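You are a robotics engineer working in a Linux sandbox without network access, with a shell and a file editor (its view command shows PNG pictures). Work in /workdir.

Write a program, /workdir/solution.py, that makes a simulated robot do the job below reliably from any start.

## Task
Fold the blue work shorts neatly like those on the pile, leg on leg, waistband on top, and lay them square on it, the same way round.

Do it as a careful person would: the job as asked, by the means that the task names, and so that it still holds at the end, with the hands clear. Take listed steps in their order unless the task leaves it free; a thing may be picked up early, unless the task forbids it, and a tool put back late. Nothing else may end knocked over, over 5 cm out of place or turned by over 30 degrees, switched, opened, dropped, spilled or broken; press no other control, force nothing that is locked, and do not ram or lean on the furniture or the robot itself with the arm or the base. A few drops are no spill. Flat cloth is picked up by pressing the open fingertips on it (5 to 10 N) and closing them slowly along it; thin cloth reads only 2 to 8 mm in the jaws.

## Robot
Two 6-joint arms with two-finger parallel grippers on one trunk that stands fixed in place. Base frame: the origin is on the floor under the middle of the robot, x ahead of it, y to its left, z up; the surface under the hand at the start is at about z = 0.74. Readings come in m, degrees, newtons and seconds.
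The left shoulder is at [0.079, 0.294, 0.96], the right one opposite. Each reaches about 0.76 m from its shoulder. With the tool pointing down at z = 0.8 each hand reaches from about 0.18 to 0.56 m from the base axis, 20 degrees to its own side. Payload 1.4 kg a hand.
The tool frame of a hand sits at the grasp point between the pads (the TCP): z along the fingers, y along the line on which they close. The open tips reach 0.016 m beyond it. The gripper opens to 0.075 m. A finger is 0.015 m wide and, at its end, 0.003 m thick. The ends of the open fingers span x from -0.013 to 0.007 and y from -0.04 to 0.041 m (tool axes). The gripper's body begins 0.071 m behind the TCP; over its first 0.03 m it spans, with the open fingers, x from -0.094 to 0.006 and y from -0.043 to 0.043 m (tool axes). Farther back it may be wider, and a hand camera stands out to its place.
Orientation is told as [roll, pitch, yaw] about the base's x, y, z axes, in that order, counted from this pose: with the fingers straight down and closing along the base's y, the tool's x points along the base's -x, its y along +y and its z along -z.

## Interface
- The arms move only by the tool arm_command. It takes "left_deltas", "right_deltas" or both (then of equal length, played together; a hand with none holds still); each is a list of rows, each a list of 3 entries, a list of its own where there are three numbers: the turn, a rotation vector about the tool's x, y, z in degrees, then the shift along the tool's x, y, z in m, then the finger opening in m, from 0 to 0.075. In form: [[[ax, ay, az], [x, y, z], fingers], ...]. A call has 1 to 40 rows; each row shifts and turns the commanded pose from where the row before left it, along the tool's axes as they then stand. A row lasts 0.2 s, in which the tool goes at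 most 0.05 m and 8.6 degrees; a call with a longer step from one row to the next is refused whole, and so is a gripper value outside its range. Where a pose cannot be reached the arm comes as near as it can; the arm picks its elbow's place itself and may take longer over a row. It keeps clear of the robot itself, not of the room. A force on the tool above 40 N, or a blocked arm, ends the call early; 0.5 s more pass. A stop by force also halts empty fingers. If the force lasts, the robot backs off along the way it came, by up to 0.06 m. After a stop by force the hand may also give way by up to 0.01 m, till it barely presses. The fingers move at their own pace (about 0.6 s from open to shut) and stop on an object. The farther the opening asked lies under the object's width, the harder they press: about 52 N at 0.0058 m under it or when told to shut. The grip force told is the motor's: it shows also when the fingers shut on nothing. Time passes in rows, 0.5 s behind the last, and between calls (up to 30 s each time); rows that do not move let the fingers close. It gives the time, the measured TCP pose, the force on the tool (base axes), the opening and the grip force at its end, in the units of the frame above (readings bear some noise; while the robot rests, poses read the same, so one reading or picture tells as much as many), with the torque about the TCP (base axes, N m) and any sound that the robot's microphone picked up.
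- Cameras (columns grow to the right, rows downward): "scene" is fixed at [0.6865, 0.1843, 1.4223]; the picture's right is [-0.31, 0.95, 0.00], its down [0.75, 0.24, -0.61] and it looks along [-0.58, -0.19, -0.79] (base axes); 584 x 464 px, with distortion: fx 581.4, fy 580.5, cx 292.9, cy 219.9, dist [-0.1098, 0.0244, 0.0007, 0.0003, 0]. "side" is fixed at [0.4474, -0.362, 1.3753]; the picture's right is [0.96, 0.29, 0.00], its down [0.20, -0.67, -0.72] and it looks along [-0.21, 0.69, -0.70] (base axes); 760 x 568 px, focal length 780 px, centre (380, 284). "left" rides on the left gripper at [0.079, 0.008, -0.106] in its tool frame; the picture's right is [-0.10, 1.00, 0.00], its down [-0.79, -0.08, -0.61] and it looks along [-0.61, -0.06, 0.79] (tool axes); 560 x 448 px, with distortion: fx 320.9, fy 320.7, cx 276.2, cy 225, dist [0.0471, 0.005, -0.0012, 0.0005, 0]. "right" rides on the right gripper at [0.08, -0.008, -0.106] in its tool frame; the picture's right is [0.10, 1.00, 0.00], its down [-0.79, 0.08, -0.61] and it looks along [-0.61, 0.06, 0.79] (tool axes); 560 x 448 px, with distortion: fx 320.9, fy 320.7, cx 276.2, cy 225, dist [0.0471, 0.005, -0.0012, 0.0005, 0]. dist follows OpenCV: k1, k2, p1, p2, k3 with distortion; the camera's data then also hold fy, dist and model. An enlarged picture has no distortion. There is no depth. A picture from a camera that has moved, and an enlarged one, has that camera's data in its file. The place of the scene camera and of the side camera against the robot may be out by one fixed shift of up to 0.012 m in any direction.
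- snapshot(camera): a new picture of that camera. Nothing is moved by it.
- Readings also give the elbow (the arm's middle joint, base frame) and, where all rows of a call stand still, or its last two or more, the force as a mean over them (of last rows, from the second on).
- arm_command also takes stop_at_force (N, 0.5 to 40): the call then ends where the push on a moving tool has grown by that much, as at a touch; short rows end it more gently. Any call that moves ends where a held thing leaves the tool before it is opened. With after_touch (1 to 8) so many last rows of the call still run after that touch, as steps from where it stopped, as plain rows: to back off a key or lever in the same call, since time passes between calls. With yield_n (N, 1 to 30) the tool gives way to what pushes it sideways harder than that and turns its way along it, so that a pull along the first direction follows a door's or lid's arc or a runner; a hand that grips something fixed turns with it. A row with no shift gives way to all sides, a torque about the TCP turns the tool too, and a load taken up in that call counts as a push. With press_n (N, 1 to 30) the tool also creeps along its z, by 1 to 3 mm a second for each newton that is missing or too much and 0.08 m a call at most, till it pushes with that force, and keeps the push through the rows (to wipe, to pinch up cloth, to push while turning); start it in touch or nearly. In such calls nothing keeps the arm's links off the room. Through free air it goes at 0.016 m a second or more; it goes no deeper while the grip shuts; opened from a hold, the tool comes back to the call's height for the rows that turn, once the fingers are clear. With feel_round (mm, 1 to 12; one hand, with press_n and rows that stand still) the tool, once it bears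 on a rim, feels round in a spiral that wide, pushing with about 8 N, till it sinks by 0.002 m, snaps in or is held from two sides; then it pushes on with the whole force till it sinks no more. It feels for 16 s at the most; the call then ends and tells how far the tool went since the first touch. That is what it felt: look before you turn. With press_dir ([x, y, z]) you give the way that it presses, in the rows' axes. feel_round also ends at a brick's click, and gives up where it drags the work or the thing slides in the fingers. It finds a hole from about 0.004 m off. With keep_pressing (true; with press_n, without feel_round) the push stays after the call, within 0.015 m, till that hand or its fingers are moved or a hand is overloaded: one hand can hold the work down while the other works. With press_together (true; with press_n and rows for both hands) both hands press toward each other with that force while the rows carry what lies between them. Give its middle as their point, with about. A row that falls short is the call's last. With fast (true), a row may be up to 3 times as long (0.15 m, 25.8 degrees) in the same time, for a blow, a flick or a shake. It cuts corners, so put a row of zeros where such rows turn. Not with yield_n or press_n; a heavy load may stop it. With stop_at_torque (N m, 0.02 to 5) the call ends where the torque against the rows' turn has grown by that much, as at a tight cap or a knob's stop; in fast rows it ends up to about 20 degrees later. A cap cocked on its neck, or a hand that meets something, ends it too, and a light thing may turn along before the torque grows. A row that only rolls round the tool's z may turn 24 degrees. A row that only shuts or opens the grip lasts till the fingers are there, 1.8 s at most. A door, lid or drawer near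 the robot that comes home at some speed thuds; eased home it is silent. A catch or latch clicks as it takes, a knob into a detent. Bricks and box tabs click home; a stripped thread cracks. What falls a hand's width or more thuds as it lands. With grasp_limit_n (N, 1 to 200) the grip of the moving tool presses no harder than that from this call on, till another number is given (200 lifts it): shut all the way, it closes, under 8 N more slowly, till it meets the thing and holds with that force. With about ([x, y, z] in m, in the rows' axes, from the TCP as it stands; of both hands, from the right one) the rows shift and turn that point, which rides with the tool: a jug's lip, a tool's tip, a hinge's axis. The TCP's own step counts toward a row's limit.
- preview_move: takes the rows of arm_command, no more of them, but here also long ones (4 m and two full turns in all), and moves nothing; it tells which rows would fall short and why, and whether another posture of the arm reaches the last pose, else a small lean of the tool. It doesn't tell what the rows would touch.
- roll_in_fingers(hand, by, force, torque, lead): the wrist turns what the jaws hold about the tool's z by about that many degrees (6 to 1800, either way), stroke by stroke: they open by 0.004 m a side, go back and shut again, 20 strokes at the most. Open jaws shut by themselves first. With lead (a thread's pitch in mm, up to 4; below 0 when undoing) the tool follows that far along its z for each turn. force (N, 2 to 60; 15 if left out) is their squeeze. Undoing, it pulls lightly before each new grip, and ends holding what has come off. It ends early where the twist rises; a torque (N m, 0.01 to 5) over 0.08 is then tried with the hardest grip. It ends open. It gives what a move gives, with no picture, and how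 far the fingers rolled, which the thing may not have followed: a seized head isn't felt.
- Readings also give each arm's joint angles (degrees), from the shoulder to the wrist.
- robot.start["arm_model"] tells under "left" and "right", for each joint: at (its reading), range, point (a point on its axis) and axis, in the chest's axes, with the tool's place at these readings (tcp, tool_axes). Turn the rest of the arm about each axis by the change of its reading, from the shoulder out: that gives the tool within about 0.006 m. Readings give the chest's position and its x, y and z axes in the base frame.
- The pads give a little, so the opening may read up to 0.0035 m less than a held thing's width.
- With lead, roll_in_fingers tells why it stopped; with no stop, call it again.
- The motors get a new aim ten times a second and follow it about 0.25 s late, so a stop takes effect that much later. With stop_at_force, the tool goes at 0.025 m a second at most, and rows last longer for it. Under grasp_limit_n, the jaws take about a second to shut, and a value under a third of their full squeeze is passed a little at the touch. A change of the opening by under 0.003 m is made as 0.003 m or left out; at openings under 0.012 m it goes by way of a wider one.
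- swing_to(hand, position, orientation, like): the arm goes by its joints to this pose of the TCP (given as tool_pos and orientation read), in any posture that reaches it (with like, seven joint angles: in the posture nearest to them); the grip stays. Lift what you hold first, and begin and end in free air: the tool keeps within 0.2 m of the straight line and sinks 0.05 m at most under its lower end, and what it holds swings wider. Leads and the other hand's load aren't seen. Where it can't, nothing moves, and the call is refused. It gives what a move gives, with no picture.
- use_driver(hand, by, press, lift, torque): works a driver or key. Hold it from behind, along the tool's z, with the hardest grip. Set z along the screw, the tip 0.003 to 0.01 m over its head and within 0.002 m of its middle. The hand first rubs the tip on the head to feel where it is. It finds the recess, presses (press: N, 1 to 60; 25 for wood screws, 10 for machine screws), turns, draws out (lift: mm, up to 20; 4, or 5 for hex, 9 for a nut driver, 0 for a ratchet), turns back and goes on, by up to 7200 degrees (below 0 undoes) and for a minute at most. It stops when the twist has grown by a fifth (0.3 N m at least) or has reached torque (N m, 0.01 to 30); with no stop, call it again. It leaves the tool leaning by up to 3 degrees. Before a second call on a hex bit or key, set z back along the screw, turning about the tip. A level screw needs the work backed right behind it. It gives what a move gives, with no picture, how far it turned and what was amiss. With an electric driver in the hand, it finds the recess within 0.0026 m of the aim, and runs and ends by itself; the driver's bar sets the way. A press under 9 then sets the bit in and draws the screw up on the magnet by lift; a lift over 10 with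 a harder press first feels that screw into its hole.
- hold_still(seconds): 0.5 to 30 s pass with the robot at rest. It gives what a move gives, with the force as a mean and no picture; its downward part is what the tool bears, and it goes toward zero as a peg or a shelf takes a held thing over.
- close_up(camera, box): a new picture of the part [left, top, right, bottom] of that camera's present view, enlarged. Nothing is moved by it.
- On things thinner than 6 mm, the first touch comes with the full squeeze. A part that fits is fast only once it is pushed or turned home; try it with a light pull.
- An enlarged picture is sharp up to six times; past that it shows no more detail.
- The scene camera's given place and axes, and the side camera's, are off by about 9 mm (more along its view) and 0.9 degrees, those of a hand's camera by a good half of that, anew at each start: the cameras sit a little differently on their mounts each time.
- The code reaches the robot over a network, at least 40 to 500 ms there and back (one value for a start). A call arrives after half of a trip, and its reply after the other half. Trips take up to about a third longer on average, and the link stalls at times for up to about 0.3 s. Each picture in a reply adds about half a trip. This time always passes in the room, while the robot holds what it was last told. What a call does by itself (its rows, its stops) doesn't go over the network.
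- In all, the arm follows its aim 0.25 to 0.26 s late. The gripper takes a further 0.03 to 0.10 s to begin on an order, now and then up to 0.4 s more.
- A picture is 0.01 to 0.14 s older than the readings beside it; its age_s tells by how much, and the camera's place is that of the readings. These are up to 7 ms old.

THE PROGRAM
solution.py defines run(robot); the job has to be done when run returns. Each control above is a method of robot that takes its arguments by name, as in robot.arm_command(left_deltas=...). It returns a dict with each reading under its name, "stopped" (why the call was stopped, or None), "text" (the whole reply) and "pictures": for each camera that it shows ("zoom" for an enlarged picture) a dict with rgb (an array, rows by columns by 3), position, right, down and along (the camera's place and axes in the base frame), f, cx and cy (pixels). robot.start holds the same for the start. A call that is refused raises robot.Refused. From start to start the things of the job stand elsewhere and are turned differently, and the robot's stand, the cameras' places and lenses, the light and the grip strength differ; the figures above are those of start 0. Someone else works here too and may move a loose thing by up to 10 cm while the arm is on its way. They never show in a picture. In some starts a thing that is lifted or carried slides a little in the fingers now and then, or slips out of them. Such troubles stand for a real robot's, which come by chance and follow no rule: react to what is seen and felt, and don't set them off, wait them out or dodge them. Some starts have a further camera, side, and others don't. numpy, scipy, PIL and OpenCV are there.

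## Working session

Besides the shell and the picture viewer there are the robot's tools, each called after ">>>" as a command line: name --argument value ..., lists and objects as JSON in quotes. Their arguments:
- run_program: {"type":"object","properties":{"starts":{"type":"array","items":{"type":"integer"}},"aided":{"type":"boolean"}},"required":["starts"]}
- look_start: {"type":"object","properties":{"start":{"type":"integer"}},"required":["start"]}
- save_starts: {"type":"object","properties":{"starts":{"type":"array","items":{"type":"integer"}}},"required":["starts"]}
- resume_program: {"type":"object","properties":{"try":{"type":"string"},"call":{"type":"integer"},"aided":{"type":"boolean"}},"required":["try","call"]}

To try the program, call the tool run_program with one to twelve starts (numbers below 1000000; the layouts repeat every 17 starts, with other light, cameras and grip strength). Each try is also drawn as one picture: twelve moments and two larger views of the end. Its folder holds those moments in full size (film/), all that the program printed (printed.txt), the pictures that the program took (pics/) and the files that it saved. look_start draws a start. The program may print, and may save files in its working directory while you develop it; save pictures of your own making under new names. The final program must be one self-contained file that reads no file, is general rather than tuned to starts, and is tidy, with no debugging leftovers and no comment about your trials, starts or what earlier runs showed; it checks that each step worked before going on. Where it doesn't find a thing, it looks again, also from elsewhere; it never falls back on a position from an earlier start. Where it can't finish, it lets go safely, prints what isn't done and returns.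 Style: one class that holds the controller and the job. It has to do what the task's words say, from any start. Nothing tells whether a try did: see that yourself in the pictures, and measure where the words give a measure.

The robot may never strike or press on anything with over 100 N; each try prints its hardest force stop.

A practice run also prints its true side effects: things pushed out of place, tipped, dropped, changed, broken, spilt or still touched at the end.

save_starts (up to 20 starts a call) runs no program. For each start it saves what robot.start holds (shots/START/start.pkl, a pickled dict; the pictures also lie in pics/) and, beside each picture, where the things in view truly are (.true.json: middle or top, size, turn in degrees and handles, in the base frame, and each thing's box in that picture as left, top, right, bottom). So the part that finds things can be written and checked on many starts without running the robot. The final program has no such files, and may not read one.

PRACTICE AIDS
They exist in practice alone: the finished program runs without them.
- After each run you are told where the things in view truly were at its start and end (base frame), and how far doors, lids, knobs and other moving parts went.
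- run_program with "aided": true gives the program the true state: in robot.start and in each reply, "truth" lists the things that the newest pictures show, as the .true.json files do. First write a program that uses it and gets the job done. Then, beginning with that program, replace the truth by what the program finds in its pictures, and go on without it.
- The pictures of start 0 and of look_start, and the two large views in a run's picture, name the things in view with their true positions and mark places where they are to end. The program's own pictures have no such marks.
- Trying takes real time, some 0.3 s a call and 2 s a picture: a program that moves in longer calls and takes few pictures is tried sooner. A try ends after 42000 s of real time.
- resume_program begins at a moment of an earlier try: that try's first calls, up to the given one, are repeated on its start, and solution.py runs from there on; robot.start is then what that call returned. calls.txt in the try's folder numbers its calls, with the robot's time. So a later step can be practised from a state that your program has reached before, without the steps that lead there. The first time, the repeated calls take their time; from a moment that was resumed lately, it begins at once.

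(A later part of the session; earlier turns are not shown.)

View /workdir/runs/038_start1088/film.png

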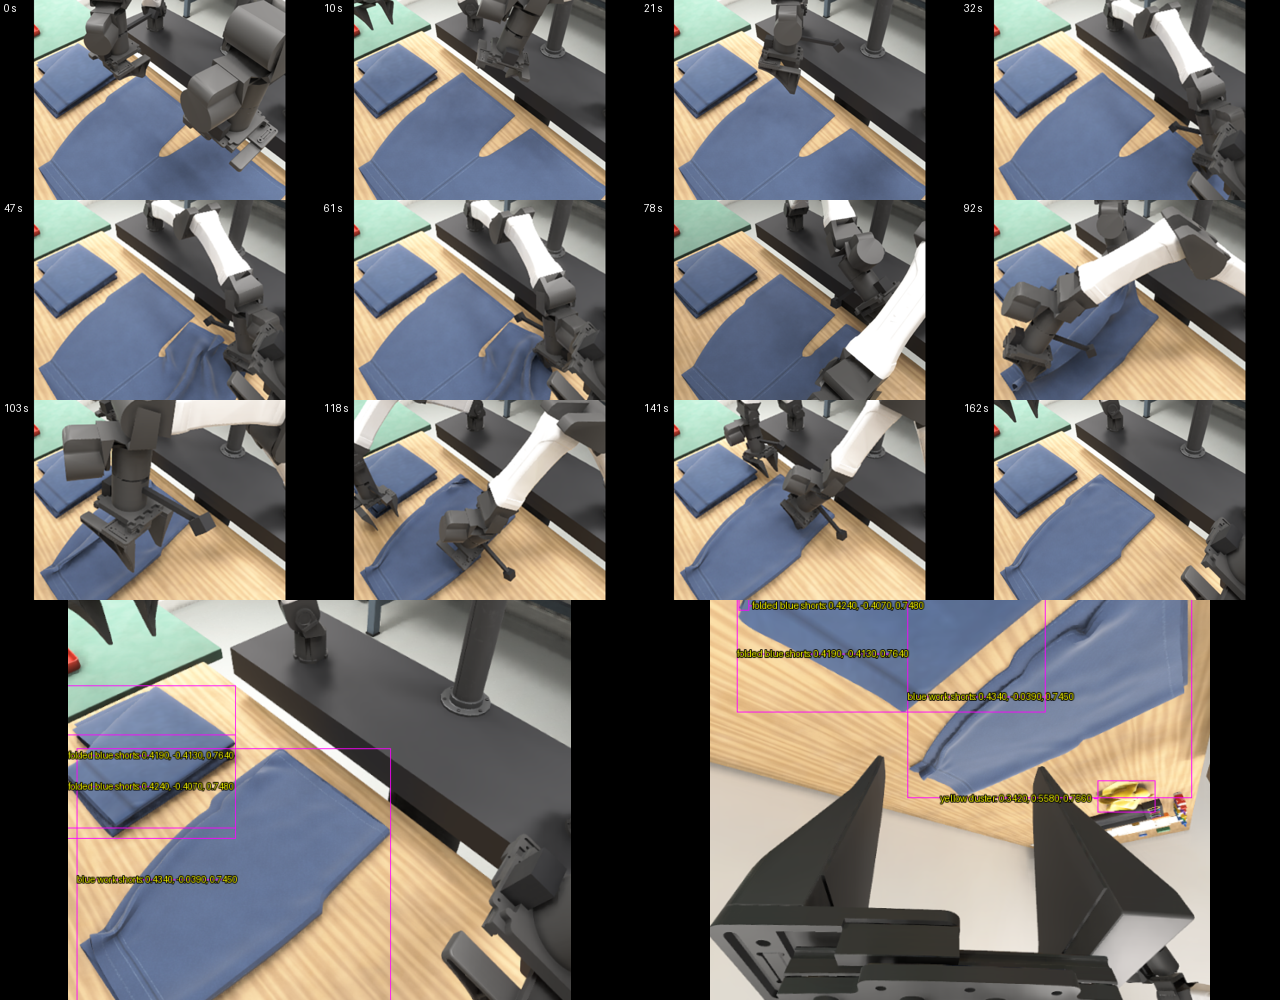

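```bash
cd /workdir; md5sum solution.py dev/solution_038.py; ls; wc -l src/*.py; cat src/c_job.py
```

```text
2b3adc6e7facb6e1f58708fb8ec8b627  solution.py
2b3adc6e7facb6e1f58708fb8ec8b627  dev/solution_038.py
dev
pics
runs
shots
solution.py
src
start0
tmp
tools_mont.py
  393 src/a_geometry.py
  307 src/b_control.py
  422 src/c_job.py
 1122 total
    def find(self, outline, pose, part=None, heights=(TABLE, TABLE), least_seen=0.3):
        """Where a thing lies now. If it isn't near pose, look for it from other places."""
        views = self.look()
        found = fit(views, outline, pose, heights, part)
        for states in SURVEY[::-1]:
            if found.seen > least_seen and found.bare < 0.12:
                return found.pose
            free = [hand for hand in BOTH if not self.holds(hand)]
            self.travel(self.plan_hands(free, states, [1, 1, 1, 0.2, 0.2, 0.2]), free, height=0.9)
            views = views[-4:] + self.look()
            guess = search(views, outline, heights[1], pose[2] + np.arange(-30, 31, 5))
            found = max((fit(views, outline, start, heights, part) for start in (pose, guess)),
                        key=lambda result: result.seen - 2 * result.bare)
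        raise RuntimeError("the shorts or the pile don't lie as they should")

    def look_at(self, hands, spots, yaws):
        """Take the hands' cameras to where they look down on these spots."""
        wanted = self.now()
        for hand, spot, yaw in zip(hands, spots, yaws):
            wanted[hand] = [*spot, 1.0, yaw, 0, -18]
        goal = self.plan_hands(hands, wanted, [0.6, 0.6, 1.5, 0.1, 0.2, 0.15])
        self.travel(goal, hands, OPEN, 0.87)

    def study(self, camera, views):
        """Learn a camera's colours and mount from its views; gives those worth keeping."""
        self.gains[camera] = white_balance(views)
        views = [read_view(view, self.gains[camera]) for view in views]
        if camera in FIXED:
            return [max(views, key=lambda view: view.cloth.sum())]
        hand = HANDS.index(camera)
        self.mount[hand] = self.mount_shift(views)
        for view in views:
            view.centre = view.centre + view.tool @ self.mount[hand]
        return views

    def survey(self):
        """Find the shorts and the pile, and measure the errors of arms and cameras by them."""
        for _ in range(3):
            self.bias[:], self.mount[:], shots, views = 0, 0, [], []
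            for states in SURVEY:
                self.travel(states, opening=OPEN, height=0.9)
                shots.append(self.snap(self.cameras))
            for camera, own in zip(self.cameras, zip(*shots)):
                views += self.study(camera, own)
            guess = search(views, SPREAD, TABLE, np.arange(-30, 31, 5))
            found = fit(views, SPREAD, guess, doubt=(0.08, 10), learn=True)
            if found.seen > 0.7 and found.bare < 0.1:
                self.bias = found.errors
                views = [nudged(view, view.errors @ self.bias) for view in views]
                self.pile = self.find_pile(views, found.pose)
                return found.pose
        raise RuntimeError("no spread shorts were found")

    def find_pile(self, views, shorts):
        beside = place(shorts, SPREAD)[:, 1].min()
        guess = search(views, FOLDED, PILE_TOP, np.arange(-20, 21, 5), beside)
        return fit(views, FOLDED, guess, PILE_EDGES).pose

    # Taking hold.

    def aim(self, hand, pose, spot, yaw, opening, finger, lean=25):
        """The states for a pinch whose finger that stays put is as near to spot as it can be."""
        states = self.now()
        states[hand, 3] = pose[2] + yaw
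        for _ in range(2):
            middle = place(pose, spot) - finger * opening / 2 * unit(states[hand, 3] + 90)
            states[hand] = [*middle, TABLE, pose[2] + yaw, 0, lean]
            states = self.plan_hands([hand], states, [8, 8, 300, 0.3, 100, 0.15], 0.035)
        return states

    def finger_spot(self, hand, states, pose, opening, finger):
        return local(pose, states[hand, :2] + finger * opening / 2 * unit(states[hand, 3] + 90))

    def take(self, hand, pose, part, spot, yaw, opening):
        """Pinch up the spread shorts with the right finger at spot; gives the spot it holds."""
        for attempt in range(4):
            states = self.aim(hand, pose, spot, yaw, opening, -1)
            states[hand, 2] += 0.05
            self.travel(states, [hand], opening, 0.83)
            found = fit(self.look(), SPREAD, pose, part=part, doubt=(0.01, 2))
            if found.bare < 0.15:
                self.touch(hand, self.aim(hand, found.pose, spot, yaw, opening, -1), 7 + attempt)
                held = self.finger_spot(hand, self.now(), found.pose, opening, -1)
                if self.gather(hand, 7 + attempt, -1):
                    return held
                self.play([self.now()], [hand], opening=opening)
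                opening = min(opening + 0.01, OPEN)
            self.rise([hand], 0.12)
            pose = self.find(SPREAD, pose, part)
        raise RuntimeError("the " + HANDS[hand] + " hand gets no hold of the shorts")

    def draw_near(self, pose):
        """Slide shorts that lie far off toward the robot, until the left hand reaches the waist."""
        for _ in range(3):
            excess = np.linalg.norm(place(pose, WAIST) - SHOULDERS[LEFT, :2]) - 0.608
            if excess < 0.018:
                return pose
            self.slide(RIGHT, self.aim(RIGHT, pose, [0.065, 0.085], 60, 0, 0), [-excess, 0])
            self.travel(SURVEY[-1], [RIGHT], OPEN, 0.88)
            pose = self.find(SPREAD, pose - [0.8 * excess, 0, 0])
        raise RuntimeError("the shorts can't be drawn into reach")

    def take_hem(self, pose):
        """The right hand takes the left leg's outer corner, after sliding it into reach."""
        def corner(points):
            return (points[:, 0] < 0.12) & (points[:, 1] > 0.22)

        spot, yaw, opening = np.array([0.065, 0.297]), 72, 0.06
        for _ in range(3):
            states = self.aim(RIGHT, pose, spot, yaw, opening, -1)
            short = spot[1] - self.finger_spot(RIGHT, states, pose, opening, -1)[1]
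            if short < 0.015:
                break
            shift = (short + 0.03) * unit(pose[2] - 78)
            self.slide(RIGHT, states, shift)
            pose = self.find(SPREAD, pose + np.r_[0.8 * shift, 0], corner)
        return self.take(RIGHT, pose, corner, spot, yaw, opening)

    def take_waist(self, pose, hem):
        """The right hand makes room, and the left one takes the waist's edge."""
        def waist(points):
            return (points[:, 0] > 0.3) & (points[:, 1] > -0.05)

        wanted = self.now()
        wanted[LEFT] = [*place(pose, WAIST), TABLE, pose[2] - 15, 0, 30]
        wanted[RIGHT, :3] = *place(pose, [hem[0] + 0.005, 0.21]), TABLE + 0.05
        goal = self.plan([wanted], [[8, 8, 300, 0.3, 100, 0.3], [3, 0.8, 3, 0.1, 0.2, 0.1]],
                         headroom=0.035)[0]
        self.rise([RIGHT], 0.02)
        self.play([goal], [RIGHT], 0.025)
        self.keep_hold([RIGHT])
        return self.take(LEFT, pose, waist, WAIST, -20, 0.045)

    def keep_hold(self, hands):
        if not all(self.holds(hand) for hand in hands):
            raise Upset("the cloth has slipped out of the fingers")

    # The first fold.

    def arc(self, base, held, start, short):
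        """The path on which the hands take the held edge over to the other side of base."""
        share = np.linspace(0, 1, len(ARC))
        wanted = np.zeros((len(ARC), 2, 6))
        short = np.clip(1.4 * share - 0.1, 0, 1)[:, None, None] * short
        # The left hand ends turned just so far that its camera stays off the fold.
        turn = base[2] + np.array([-20, 0]) - start[:, 3]
        for hand, (along, across) in enumerate(held):
            spots = np.c_[along + 0 * share, across * ARC[:, 0]] + short[:, hand]
            wanted[:, hand, :2] = place(base, spots)
            wanted[:, hand, 2] = TABLE + across * ARC[:, 1] - short[:, hand, 1] * ARC[:, 1]
            wanted[:, hand, 3] = start[hand, 3] + turn[hand] * share
            wanted[:, hand, 4] = 30 * share
            wanted[:, hand, 5] = start[hand, 5] * (1 - share * (hand == RIGHT))
        weights = np.tile([2, 1.5, 2, 0.12, 0.1, 0.08], (len(ARC), 2, 1))
        weights[-2:] = [[5, 8, 8, 0.8, 0.2, 0.08], [8, 8, 8, 0.2, 0.2, 0.08]]
        return self.plan(wanted, weights, [1, 1, 1, 0.3, 0.3, 0.3])

    def find_base(self, base, doubt):
        """Where the right half lies while the hands hold up the left one."""
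        seam = np.c_[place(base, [[0.48, 0], [0, 0.035]]), [TABLE, TABLE]]
        sheet = np.linspace(*np.linspace(seam, self.now()[:, :3], 7)[1:].swapaxes(0, 1), 12)
        views = [without(view, sheet.reshape(-1, 3)) for view in self.look()]
        return fit(views, SPREAD, base, part=lambda points: points[:, 1] < -0.01, doubt=doubt).pose

    def lag(self, base):
        """The bottom half's pose, and how far the top leg's inner edge sticks out beyond it."""
        def inseam(points):
            return (np.abs(points[:, 0] - 0.085) < 0.07) & (points[:, 1] > -0.04)

        views = self.look()
        base = fit(views, HALVED, base, part=lambda p: p[:, 1] < -0.05, doubt=(0.015, 3)).pose
        guess = base + np.r_[0.015 * unit(base[2] + 90), 0]
        top = fit(views, HALVED, guess, HALVED_EDGES, inseam, (0.035, 3))
        return base, local(base, place(top.pose, [0.085, 0]))[1] if top.seen > 0.4 else 0

    def lay_over(self, base, held, start, short):
        """Lay the held half over a little short, see by how much, and lay it again to match."""
        # A left hand that leans far for its pinch draws the cloth tauter, so more is spared.
        spare = 0.001 * max(start[LEFT, 5] - 32, 0)
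        reach, way = held - [[spare, 0.006 + spare], [0, 0.008 + spare / 2]], [1, 2, 3, 4]
        for allowed in (0.003, 0.012, np.inf):
            self.play(self.arc(base, reach, start, short)[way], speed=0.03, settle=1)
            self.keep_hold(BOTH)
            base = self.find_base(base, (0.015, 3))
            path = self.arc(base, reach, start, short)
            self.rest = path[-1]
            self.play(path[5:], speed=0.025, settle=1)
            base, lag = self.lag(base)
            if lag < allowed:
                return base
            reach[:, 1] += min(lag + 0.005, 0.05) * np.array([0.45, 0.55])
            way = [5, 4, 3, 2, 3, 4]

    def fold_leg_on_leg(self, pose):
        """Fold the left half over on the right one; gives the pose of the halved shorts."""
        nearest = max(0.2, pose[0] - 0.065)
        pose = self.draw_near(pose)
        hem = self.take_hem(pose)
        # The fold and the pinches take up some cloth, so each hand ends this far off its mark.
        short = np.array([[0.012, 0.011], [-0.012, 0.029 + 0.0006 * self.now()[RIGHT, 5]]])
        held, start = np.array([self.take_waist(pose, hem), hem]), self.now()

        def stretch(base):
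            return np.linalg.norm(place(base, held[LEFT] * [1, -1]) - SHOULDERS[LEFT, :2])

        goal = np.array([nearest, max(pose[1], 0.04 + 0.35 * pose[1]), 0])
        while stretch(goal) > 0.67 and goal[2] < 30:
            goal[2] += 1
        for _ in range(3):
            here, there = self.now(), self.arc(goal, held, start, short)[0]
            between = here + (there - here) * [0.15, 0.15, 0.55, 0.4, 0.4, 0.4]
            weights = np.array([300, 1, 300])[:, None, None] * [1, 1, 1, 0.2, 0.2, 0.2]
            self.play(self.plan([here, between, there], weights, 0.1)[1:], speed=0.03, settle=1)
            self.keep_hold(BOTH)
            base = self.find_base(goal - [0, 0.01, 0.2 * goal[2]], (0.03, 6))
            if stretch(base) < 0.7:
                break
            goal[2] += 6
        base = self.lay_over(base, held, start, short)
        self.let_go(BOTH, 0.05)
        return self.find_halved(base)

    def find_halved(self, pose):
        spots = place(pose, [[0.33, 0.08], [0.05, -0.25]])
        self.look_at(BOTH, spots, [pose[2] - 70, pose[2]])
        return self.find(HALVED, pose, heights=HALVED_EDGES, least_seen=0.6)

    def smooth_edge(self, pose):
        """The left hand holds the cloth down while the right one strokes the top layer outward."""
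        held = None
        for hold, start, end, opening in STROKES:
            hands = [RIGHT] if hold == held else BOTH
            if held and hold != held:
                self.rise([LEFT], 0.04)
            spots = place(pose, [hold, start])
            wanted = np.c_[spots, [[TABLE, pose[2] - 80, 0, 30], [TABLE, pose[2] - 90, 0, -10]]]
            weights = [[8, 8, 300, 0.2, 100, 0.2], [8, 2, 300, 0.3, 100, 0.15]]
            states = self.plan_hands(hands, wanted, weights, 0.035)
            self.travel(raised(states, 0.03), hands, opening, 0.8 if held else 0.84)
            for hand in hands:
                self.touch(hand, states, (5, 2)[hand])
            held, stroke = hold, np.array([self.now()] * 5)
            way = place(pose, end) - stroke[0, RIGHT, :2]
            room = local(self.pile, stroke[0, RIGHT])[1] - 0.04
            way *= min(1, room / -(way @ unit(self.pile[2] + 90)))
            stroke[:, RIGHT, :2] += np.outer([0, 0.05, 0.35, 0.7, 1], way)
            stroke[:, RIGHT, 2] += 0.006
            stroke = self.plan(stroke, [[300] * 6, [8, 2, 300, 0.3, 100, 0.15]], 0.3)
            self.play(stroke, [RIGHT], 0.02)
            self.rise([RIGHT], 0.06)
        self.rise([LEFT], 0.06)
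        return self.find_halved(pose)

    # The second fold.

    def take_across(self, pose):
        """Pinch up both layers at both ends of the second fold; gives the spots held."""
        for attempt in range(3):
            spots = place(pose, [[CROSS, -0.028], [CROSS, 0.022 - half_width(CROSS)]])
            wanted = np.c_[spots, [[TABLE + 0.003, pose[2] - 90, 0, lean] for lean in (35, 0)]]
            states = self.plan([wanted], [20, 20, 300, 1, 100, 0.2], headroom=0.035)[0]
            self.travel(raised(states, 0.04), opening=OPEN)
            if fit(self.look(), HALVED, pose, HALVED_EDGES, doubt=(0.005, 1)).bare < 0.15:
                for hand in BOTH:
                    self.touch(hand, states, 7 + attempt)
                held = local(pose, self.now())
                if all(self.gather(hand, 7 + attempt) for hand in (RIGHT, LEFT)):
                    return held
                self.play([self.now()], opening=OPEN, settle=1)
                self.rise(BOTH)
            pose = self.find_halved(pose)
        raise RuntimeError("the hands get no hold of the halved shorts")

    def lay_states(self, pose, slant, held):
        """The states along LAY for a pair that is to lie at pose, drawn taut on the way.

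        It is laid on a slant, its left edge first, which keeps the left hand within its reach.
        """
        slant = slant * LAY[:, 2]
        wanted = np.zeros((len(LAY), 2, 6))
        for hand, across in enumerate(held[:, 1]):
            hanging = LAY[:, 0] * unit(slant)[0] + (held[LEFT, 1] - across) * unit(slant)[1]
            spots = ((hanging - 0.045) * unit(slant)).T + np.outer(LAY[:, 1], [1, 0])
            # The thick left end of the fold bulges toward the robot, so it is laid farther off.
            spots += [(0.005, 0)[hand], across]
            wanted[:, hand, :2] = place(pose, spots)
            wanted[:, hand, 2] = PILE_TOP + hanging
            wanted[:, hand, 3] = pose[2] - 90 + slant
            wanted[:, hand, 4] = np.linspace(0, 35, len(LAY))
            wanted[:, hand, 5] = (35, 0)[hand] + slant
        return wanted

    def landing(self, held):
        """The pose nearest to the pile's, and the least slant, within the left hand's reach."""
        for tow in np.arange(0, 0.25, 0.01):
            pose = self.pile + np.r_[tow * unit(self.pile[2] + 61), 0]
            for slant in range(8, 44, 2):
                tips = self.lay_states(pose, slant, held)[:, LEFT, :3]
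                if np.linalg.norm(tips - SHOULDERS[LEFT], axis=1).max() < REACH:
                    return pose, slant
        raise RuntimeError("the pile lies out of reach")

    def carry_path(self, lay, held):
        """Up from the table, over the pile, and down toward the robot, with the fold kept taut."""
        span = np.linalg.norm(held[LEFT] - held[RIGHT])

        def taut(states):
            line = states[..., RIGHT, :3] - states[..., LEFT, :3]
            slack = np.linalg.norm(line, axis=-1, keepdims=True) - span
            twist = states[..., 3] - heading(line)[..., None]
            return np.concatenate([3000 * slack, [0.2, 0.5] * twist], -1)

        start = self.now()
        up = start + (lay[0] - start) * np.array([0, 0, 0.03, 0.12, 0.3, 0.55, 0.8])[:, None, None]
        up[..., 2] += np.array([0, 0.05, 0.13, 0.19, 0.22, 0.15, 0.07])[:, None]
        wanted = np.r_[up[1:], lay]
        weights = np.tile([0.4, 0.4, 3, 0, 0.12, 0.15], (len(wanted), 2, 1))
        weights[0, :, :3], weights[-len(lay):, :, :3] = 3, 10
        path = self.plan(wanted, weights, [1.5, 1.5, 3, 0.5, 0.5, 0.5], taut)
        return path[:len(up)], path[len(up):]

    def look_at_pile(self):
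        self.look_at([RIGHT], [place(self.pile, [0.13, -0.06])], [self.pile[2] - 90])

    def fold_onto_pile(self, pose):
        """Lift the halved shorts by the second fold, and lay them on the pile legs first."""
        self.look_at_pile()
        self.pile = self.find(FOLDED, self.pile, heights=PILE_EDGES)
        held = self.take_across(pose)
        if fit(self.look(), FOLDED, self.pile, PILE_EDGES, doubt=(0.003, 0.5)).bare > 0.25:
            raise Upset("the pile has been moved")
        pose, slant = self.landing(held)
        carry, lay = self.carry_path(self.lay_states(pose, slant, held), held)
        for part in (carry[:2], carry[2:]):
            self.play(part, speed=0.035, settle=3)
            self.keep_hold(BOTH)
        self.make_good(carry[-1])
        self.rest = lay[-1]
        self.play(lay[:3], speed=0.016)
        self.play(lay[3:], speed=0.016, settle=1)
        self.make_good(lay[-1])
        self.let_go([LEFT], lift=0.006)
        self.tow(local(self.pile, pose))
        pinch = self.now()[RIGHT, :2]
        self.let_go([RIGHT], lift=0.012)
        self.travel(self.plan_hands([LEFT], SURVEY[-1], 1), [LEFT], OPEN, 0.88)
        for spot in (pinch, place(self.pile, [0.025, -0.035])):
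            self.pat(spot)

    def tow(self, offset):
        """The right hand draws the pair the rest of the way, across first to keep it square."""
        if offset[1] < 0.001:
            return
        # The cloth trails a little behind the hand.
        way = offset + np.minimum(0.007, 0.4 * offset)
        path = np.array([self.now()] * 2)
        path[:, RIGHT, :2] -= place([0, 0, self.pile[2]], [[0, way[1]], way])
        path = self.plan(path, [[300] * 6, [10, 10, 10, 0.2, 0.2, 0.2]])
        self.rest = path[-1]
        self.play(path, [RIGHT], 0.015, settle=1)
        self.make_good(path[-1], [RIGHT])

    def over_pile(self, spot, yaw):
        """The states in which the right fingertips are on the pair at spot."""
        wanted = [*spot, PILE_TOP + 0.012, self.pile[2] + yaw, 0, 0]
        return self.plan_hands([RIGHT], wanted, [8, 8, 300, 0.3, 100, 0.3])

    def pat(self, spot):
        """Press down what a pinch or a fold has left standing."""
        states = self.over_pile(spot, -90)
        self.travel(raised(states, 0.04), [RIGHT], 0.015)
        self.touch(RIGHT, states, 6)
        self.rise([RIGHT], 0.08)

    def square_up(self):
        """See how far the pair sticks out over the pile, and slide its waistband into line."""
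        for attempt in range(3):
            self.look_at_pile()
            beyond = overhang(self.look("right")[0], self.pile)
            if not beyond[1] > 0.014 or attempt == 2:
                break
            states = self.over_pile(place(self.pile, [0.235, -0.11]), 0)
            self.slide(RIGHT, states, min(1.5 * beyond[1], 0.04) * unit(self.pile[2] - 90), 3)
        if np.any(beyond > 0.025):
            raise RuntimeError(f"the shorts stick out {np.nanmax(beyond):.3f} m over the pile")

    # The job.

    def persist(self, fold, pose, find_again):
        """Make a fold. If that is upset, put the cloth back, find it and begin again."""
        for _ in range(2):
            try:
                return fold(pose)
            except Upset:
                self.put_down()
                pose = find_again(pose)
        return fold(pose)

    def give_up(self):
        try:
            self.put_down()
        except (RuntimeError, self.robot.Refused):
            still = [[[0, 0, 0], [0, 0, 0], OPEN]]
            self.robot.arm_command(left_deltas=still, right_deltas=still)

    def run(self):
        task = "finding the shorts"
        try:
            pose = self.survey()
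            task = "folding them leg on leg"
            pose = self.persist(self.fold_leg_on_leg, pose, lambda near: self.find(SPREAD, near))
            pose = self.smooth_edge(pose)
            task = "folding them across and laying them square on the pile"
            self.persist(self.fold_onto_pile, pose, self.find_halved)
            self.square_up()
        except (RuntimeError, ValueError, self.robot.Refused) as trouble:
            print(f"Not done, from this step on: {task} ({trouble}).")
            self.give_up()


def run(robot):
    ShortsFolder(robot).run()
```

View /workdir/tmp/a.png

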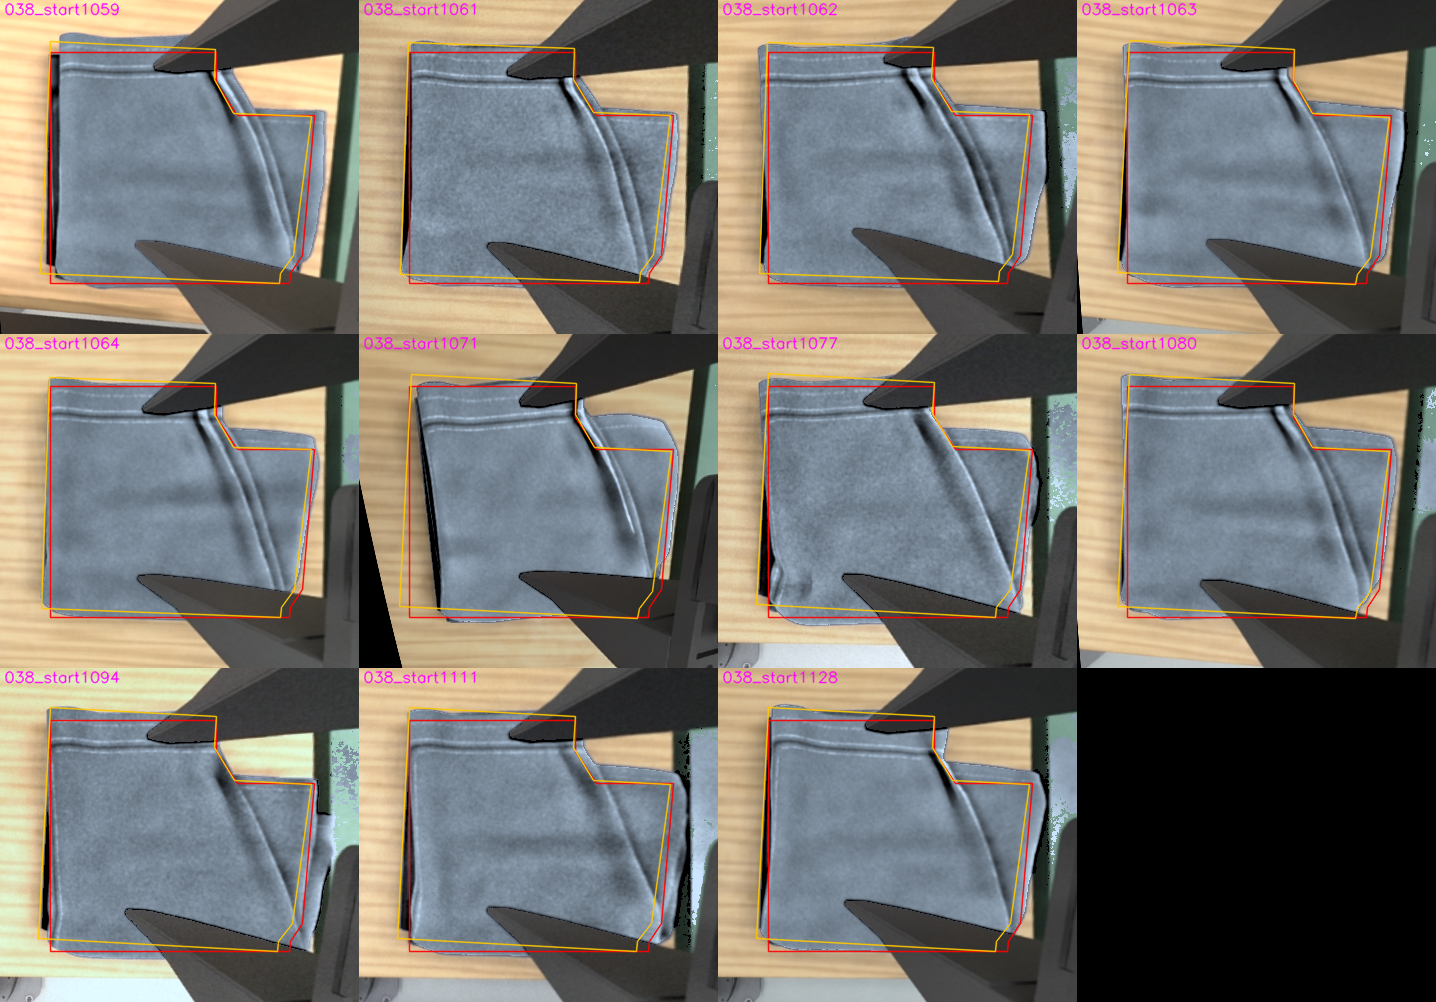

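```bash
cd /workdir; cat src/b_control.py; grep -n "STROKES" -A8 src/a_geometry.py | head -40
```

```text
class ShortsFolder:
    def __init__(self, robot):
        self.robot = robot
        self.last = robot.start
        self.grip = [OPEN, OPEN]
        self.bias = np.zeros(UNKNOWNS)
        self.anchor = [jacobian(hand, *self.reading(hand))[3:] for hand in BOTH]
        self.mount = np.zeros((2, 3))
        self.cameras = [camera for camera in HANDS + FIXED if camera in robot.start["pictures"]]
        self.gains = {}
        self.pile = None
        self.rest = self.now()  # where the hands can put down what they hold

    # Where the hands are, as read and in truth.

    def reading(self, hand):
        name = HANDS[hand]
        axes = Rot.from_euler("xyz", self.last[name + "_orientation"], degrees=True).as_matrix()
        return self.last[name + "_tool_pos"] + axes @ DOWN @ TIPS, axes @ DOWN

    def arm_errors(self, hand, tips, axes):
        """How each unknown turns the hand about its fingertips and shifts them."""
        joints = jacobian(hand, tips, axes)
        joints[..., 3:, :] -= self.anchor[hand]
        errors = np.zeros(joints.shape[:-1] + (UNKNOWNS,))
        errors[..., 12 * hand:12 * hand + 6] = joints * JOINT_SIGMA
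        errors[..., 3:, 12 * hand + 6:12 * hand + 9] = SHIFT_SIGMA * np.eye(3)
        return errors

    def now(self):
        """The true states of both hands."""
        states = []
        for hand in BOTH:
            tips, axes = self.reading(hand)
            error = self.arm_errors(hand, tips, axes) @ self.bias
            states.append(state_of(tips + error[3:], rotation(error[:3]) @ axes))
        return np.array(states)

    def as_read(self, hand, states, rounds=4):
        """The fingertips and axes that the robot reads when the hand is truly in these states."""
        true_tips, true_axes = states[..., :3], tool_axes(states)
        tips, axes = true_tips, true_axes
        for _ in range(rounds):
            error = self.arm_errors(hand, tips, axes) @ self.bias
            tips, axes = true_tips - error[..., 3:], rotation(-error[..., :3]) @ true_axes
        return tips, axes

    def holds(self, hand):
        return self.grip[hand] == 0 and self.last[HANDS[hand] + "_grip_width"] > 0.0008

    # Planning.

    def clearances(self, states, headroom):
        """What is left to the joints' limits, the robot itself, the table and the pile."""
        gaps, arms = [], []
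        for hand in BOTH:
            own = states[..., hand, :]
            arm = linkage(hand, *self.as_read(hand, own, rounds=2))
            centres = arm.origins[..., BALL_LINK, :] + np.einsum(
                "...kij,kj->...ki", arm.frames[..., BALL_LINK, :, :], BALLS[:, :3])
            true = own[..., None, :3] + (HAND_BALLS[:, :3] - TIPS) @ tool_axes(own).swapaxes(-1, -2)
            body, radii = true[..., :-2, :], HAND_BALLS[:-2, 3]
            nearest = [trunk_distance(centres[..., 6:, :]) - BALLS[6:, 3] + 0.003,
                       trunk_distance(true) - HAND_BALLS[:, 3] + 0.012,
                       body[..., 2] - radii - TABLE - headroom + MARGIN]
            if self.pile is not None:
                offsets = np.concatenate([local(self.pile, body), body[..., 2:] - PILE_TOP], -1)
                middle, half_sizes = [0.139, -0.158, -0.1], [0.139, 0.158, 0.1]
                nearest.append(box_distance(offsets - middle, half_sizes) - radii + 0.005)
            gaps += [arm.room] + [gap.min(-1, keepdims=True) for gap in nearest]
            arms.append(centres)
        apart = np.linalg.norm(arms[0][..., None, :] - arms[1][..., None, :, :], axis=-1)
        gaps.append((apart - BALLS[:, 3, None] - BALLS[:, 3]).min(-1) - 0.006)
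        return np.concatenate(gaps, -1)

    def plan(self, wanted, weights, smooth=0.0, tie=None, headroom=0.015):
        """The clear path nearest to the wanted one, both as [step, hand, state].

        weights are the costs of a centimetre or a degree of deviation, smooth those of a change
        in the deviation from step to step, and tie gives further terms to be kept near zero.
        """
        wanted = np.array(wanted, float)
        n = len(wanted)
        scale = np.array([0.01, 0.01, 0.01, 1, 1, 1])
        change = np.kron(np.diff(np.eye(n), axis=0), np.eye(12))
        change *= np.broadcast_to(smooth, (n - 1, 2, 6)).reshape(-1, 1)
        stiffness = change.T @ change + np.diag(np.broadcast_to(weights, wanted.shape).ravel() ** 2)
        probes = 0.05 * np.tile(np.eye(13, 12, -1), n)

        def path(deviation):
            return wanted + deviation.reshape(deviation.shape[:-1] + wanted.shape) * scale

        def faults(deviation, gain):
            terms = gain * np.maximum(MARGIN - self.clearances(path(deviation), headroom), 0)
            return terms if tie is None else np.concatenate([terms, tie(path(deviation))], -1)

        def cost(deviation, gain):
            return deviation @ stiffness @ deviation + (faults(deviation, gain) ** 2).sum()

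        def descend(x, gain):
            damping, least = 0.3, cost(x, gain)
            for _ in range(30):
                terms = faults(x + probes, gain)
                slope = (terms[1:] - terms[0]).transpose(1, 2, 0) / 0.05
                hessian = stiffness + block_diag(*(slope.transpose(0, 2, 1) @ slope))
                gradient = stiffness @ x + np.einsum("imk,im->ik", slope, terms[0]).ravel()
                gained = 0
                for _ in range(8):
                    trial = x - np.linalg.solve(hessian + damping * np.eye(len(x)), gradient)
                    gained = least - cost(trial, gain)
                    if gained > 0:
                        x, least, damping = trial, least - gained, damping / 3
                        break
                    damping *= 4
                if gained <= 2e-3 * least:
                    break
            return x

        found = []
        for lean in (0, -15, 15):
            x = np.tile([0, 0, 0, 0, 0, lean], 2 * n)
            for gain in (6e2, 2e3, 8e3):
                x = descend(x, gain)
            found.append((self.clearances(path(x), headroom).min(), lean, path(x)))
            if found[-1][0] > MARGIN / 2:
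                break
        return max(found)[-1]

    def plan_hands(self, hands, wanted, weights, headroom=0.015):
        """The states in which these hands are as near to wanted as they can be; others stay."""
        moving = np.isin(BOTH, hands)[:, None]
        wanted = np.where(moving, wanted, self.now())
        return self.plan([wanted], np.where(moving, weights, 300), headroom=headroom)[0]

    # Moving.

    def send(self, rows, openings, hands, **options):
        """One call of arm_command. Tells whether all of its rows were played."""
        for hand in hands:
            tips, axes = self.reading(hand)
            tcp, deltas = tips - axes @ TIPS, []
            for tips, turned, opening in zip(*self.as_read(hand, rows[:, hand]), openings):
                turn = Rot.from_matrix(axes.T @ turned).as_rotvec(degrees=True)
                shift = axes.T @ (tips - turned @ TIPS - tcp)
                deltas.append([turn.tolist(), shift.tolist(), float(opening[hand])])
                tcp, axes = tips - turned @ TIPS, turned
            options[HANDS[hand] + "_deltas"] = deltas
            self.grip[hand] = openings[-1][hand]
        self.last = self.robot.arm_command(**options)
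        return not self.last["stopped"] and "out of reach" not in self.last["text"]

    def play(self, path, hands=BOTH, speed=0.04, opening=None, settle=0, **options):
        """Go through the states of a path. After a stop that met nothing, go on to the rest."""
        path, hands = np.array(path), list(hands)
        openings = self.grip.copy() if opening is None else [opening] * 2
        stops = 0
        while True:
            rows, ahead, here = [], [], self.now()
            for i, there in enumerate(path):
                far = np.linalg.norm(there[hands, :3] - here[hands, :3], axis=1).max()
                turn = tool_axes(here[hands]).swapaxes(1, 2) @ tool_axes(there[hands])
                angle = np.degrees(Rot.from_matrix(turn).magnitude().max())
                n = int(max(far / speed, angle / 7)) + 1
                rows += list(np.linspace(here, there, n + 1)[1:])
                ahead += [i] * n
                here = there
            rows = np.array(rows + [here] * settle)[:40]
            complete = self.send(rows, [openings] * len(rows), hands, **options)
            if complete and len(ahead) <= 40:
                return
            stops += not complete
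            if stops > 3 or "force" in (self.last["stopped"] or ""):
                raise RuntimeError("an arm was stopped on its way")
            off = np.abs((rows - self.now())[:len(ahead), hands] * [1, 1, 1, 0.002, 0.002, 0.002])
            reached = ahead[min(off.sum((1, 2)).argmin() + 1, len(ahead) - 1)]
            path = path[min(reached + (stops > 1), len(path) - 1):]

    def make_good(self, states, hands=BOTH):
        """Make up for what the arms' sag and friction have left of the way to states."""
        for _ in range(2):
            if np.abs(self.now() - states)[list(hands), :3].max() > 0.005:
                self.play([states], hands, settle=1)

    def travel(self, goal, hands=BOTH, opening=None, height=0.84):
        """Go to goal through free air, not lower than height on the way."""
        start = self.now()
        moving = np.isin(BOTH, hands)
        share = np.clip(np.linspace(-0.125, 1.125, 9), 0, 1)[:, None, None] * moving[:, None]
        wanted = start + (np.array(goal) - start) * share
        wanted[1:-1, moving, 2] = np.maximum(wanted[1:-1, moving, 2], height)
        weights = np.tile([0.5, 0.5, 2, 0.2, 0.2, 0.2], (9, 2, 1))
        weights[[1, -2], :, :2] = 3
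        weights[[0, -1]] = weights[:, ~moving] = 300
        path = self.plan(wanted, weights, [1, 1, 1, 0.4, 0.4, 0.4])
        self.play(path[1:], hands, 0.044, opening, settle=1)

    def press(self, hand, force, rows=None, openings=None):
        """Play rows with one hand while it pushes straight down."""
        rows = np.array([self.now()] * 3) if rows is None else rows
        openings = [self.grip[hand]] * len(rows) if openings is None else openings
        down = -tool_axes(self.now()[hand])[2]
        return self.send(rows, np.c_[openings, openings], [hand], press_n=force,
                         press_dir=down.tolist())

    def touch(self, hand, states, force):
        """Bring the fingertips down on the cloth at states, until they sink no more."""
        self.play([raised(states, 0.008)], [hand], 0.025, settle=1)
        for _ in range(4):
            before = self.now()[hand, 2]
            self.press(hand, force)
            height = self.now()[hand, 2]
            if before - height < 0.003 or height < states[hand, 2] - 0.003 < before - 0.006:
                return

    def gather(self, hand, force, fixed_finger=0):
        """Shut the jaws slowly along the cloth. The left (1) or right (-1) finger may stay put."""
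        for _ in range(3):
            width, states = self.last[HANDS[hand] + "_grip_width"], self.now()
            openings = np.r_[np.arange(width - 0.005, 0.011, -0.005), 0]
            rows = np.array([states] * len(openings))
            travel = np.maximum(width - np.maximum(openings, 0.006), 0) / 2 * fixed_finger
            rows[:, hand, :2] += np.outer(travel, unit(states[hand, 3] + 90))
            rows[1:-1:2, hand, :2] += 0.0004 * unit(states[hand, 3])
            if self.press(hand, force, rows, openings):
                break
        self.rest[hand] = self.now()[hand]
        return self.holds(hand)

    def slide(self, hand, states, shift, force=4):
        """Press the fingertips on the cloth at states, and drag it along by shift."""
        self.travel(raised(states, 0.03), [hand], 0.04, max(0.83, states[hand, 2] + 0.06))
        self.touch(hand, states, force)
        goal = self.now()
        goal[hand, :2] += shift
        goal = self.plan_hands([hand], goal, [8, 8, 300, 0.3, 100, 0.3], 0.03)
        self.press(hand, force, np.linspace(self.now(), goal, int(np.hypot(*shift) / 0.012) + 2))
        self.play([goal], [hand], settle=1)
        self.rise([hand], 0.12)

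    def rise(self, hands, height=0.06):
        path = raised(self.now(), height * np.outer([0.3, 1], np.isin(BOTH, hands))[..., None])
        weights = np.where(np.isin(BOTH, hands)[:, None], [1, 1, 5, 0.3, 0.3, 0.3], 300)
        self.play(self.plan(path, weights), hands, 0.03)

    def let_go(self, hands, opening=0.06, lift=0.0):
        """Open and rise. A lift while the jaws part keeps a leaning hand's lower finger clear."""
        share = np.array([0, 0.5, 1, 1] if lift else [1, 1])
        rows = raised(self.now(), lift * share[:, None, None])
        self.send(rows, np.outer(1 + share, [opening / 2] * 2), hands)
        self.rise(hands, 0.07 - lift)

    def put_down(self):
        """Put down what the hands hold, let go of it, and take them clear."""
        holding = [hand for hand in BOTH if self.holds(hand)]
        if holding:
            goal = self.plan_hands(holding, raised(self.rest, 0.012), [8, 8, 8, 0.3, 0.3, 0.3])
            self.travel(goal, holding, height=0.8)
        self.let_go(BOTH)
        self.travel(SURVEY[-1], opening=OPEN, height=0.9)

    # Seeing.

    def view(self, camera, picture):
        """A picture as a view from where its camera truly is, as far as that is known."""
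        view = make_view(picture)
        view.camera = camera
        if camera in HANDS:
            hand = HANDS.index(camera)
            view.pivot, view.tool = self.reading(hand)
            view.centre = view.centre + view.tool @ self.mount[hand]
            view.errors = self.arm_errors(hand, view.pivot, view.tool)
            view.errors[:3, 12 * hand + 9:12 * hand + 12] = MOUNT_SIGMA * view.tool
            view.noise = np.array([0.005, 0.005, 0.005, 0.002, 0.002, 0.002])
        else:
            view.pivot = view.centre
            view.errors = FIXED_SIGMA[:, None] * np.eye(6, UNKNOWNS, 24 + 6 * FIXED.index(camera))
            view.noise = np.array([0.002, 0.002, 0.002, 0.001, 0.001, 0.001])
        return nudged(view, view.errors @ self.bias)

    def snap(self, cameras):
        return [self.view(c, self.robot.snapshot(camera=c)["pictures"][c]) for c in cameras]

    def look(self, *cameras):
        return [read_view(view, self.gains[view.camera])
                for view in self.snap(cameras or self.cameras)]

    def mount_shift(self, views):
        """How far a hand's camera sits from its told place, judged by the open fingertips."""
        view = views[0]
        corners = np.array([[0.007, side * (OPEN / 2 + 0.0028), 0.016] for side in (-1, 1)])
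        corners = view.pivot + (corners - TIPS) @ view.tool.T
        # Only the fingers are dark in all the pictures.
        bright = np.sort([each.image.max(2) for each in views], axis=0)[-2]
        found = []
        for left, top in np.round(project(view, corners)).astype(int) - 60:
            patch = bright[top:top + 120, left:left + 120]
            dark = patch < (np.percentile(patch, 1) + np.percentile(patch[:20], 15)) / 2
            dark = cv2.morphologyEx(dark.astype(np.uint8), cv2.MORPH_OPEN, np.ones((3, 3)))
            count, labels, stats, _ = cv2.connectedComponentsWithStats(dark)
            if count < 2:
                return np.zeros(3)
            rows, columns = np.nonzero(labels == 1 + stats[1:, cv2.CC_STAT_AREA].argmax())
            found.append([left + columns[rows < rows.min() + 3].mean(), top + rows.min()])
        result = least_squares(lambda d: (project(view, corners - view.tool @ d) - found).ravel(),
                               np.zeros(3), x_scale=0.001)
        return result.x if result.cost < 15 and np.linalg.norm(result.x) < 0.03 else np.zeros(3)

53:STROKES = (([0.22, -0.035], [0.33, -0.125], [0.33, -0.3], OPEN),
54-           ([0.22, -0.035], [0.2, -0.155], [0.2, -0.33], OPEN),
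55-           ([0.11, -0.09], [0.075, -0.225], [0.02, -0.35], 0.045),
56-           ([0.11, -0.09], [0.085, -0.25], [-0.015, -0.325], 0.03))
57-# The way of the held cross fold down to the pile: the length that still hangs, how far the
58-# pair has still to be drawn, and the share of the slant at which it is laid.
59-LAY = np.array([[0.295, 0.068, 1], [0.245, 0.068, 1], [0.19, 0.068, 1], [0.13, 0.068, 1],
60-                [0.078, 0.062, 0.7], [0.042, 0.058, 0.35], [0.02, 0.055, 0]])
61-
```

```bash
cd /workdir; ls runs | tail -30; d=$(ls -d runs/*038*1088* | head -1); echo $d; ls $d; sed -n 112,140p $d/calls.txt | cut -c1-260; cat $d/printed.txt
```

```text
035_start247
035_start249
035_start250
035_start252
035_start253
036_start1048
036_start1049
036_start1050
036_start1051
036_start1052
036_start1053
036_start1054
036_start1055
036_start1056
036_start1057
036_start1058
036_start1060
037_start1054
038_start1059
038_start1061
038_start1062
038_start1063
038_start1064
038_start1071
038_start1077
038_start1080
038_start1088
038_start1094
038_start1111
038_start1128
runs/038_start1088
calls.txt
film
film.png
pics
printed.txt
solution.py
112 133.1 s arm_command
113 134.3 s arm_command
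114 135.5 s arm_command
115 136.7 s arm_command
116 137.7 s arm_command
117 138.9 s arm_command
118 141.3 s arm_command
119 142.7 s arm_command
120 145.2 s arm_command
121 146.2 s arm_command
122 147.4 s arm_command
123 151.0 s arm_command
124 151.8 s arm_command
125 152.6 s arm_command
126 153.4 s arm_command
127 155.4 s arm_command
128 156.8 s arm_command
129 162.4 s arm_command
Not done, from this step on: folding them leg on leg (an arm was stopped on its way).
```

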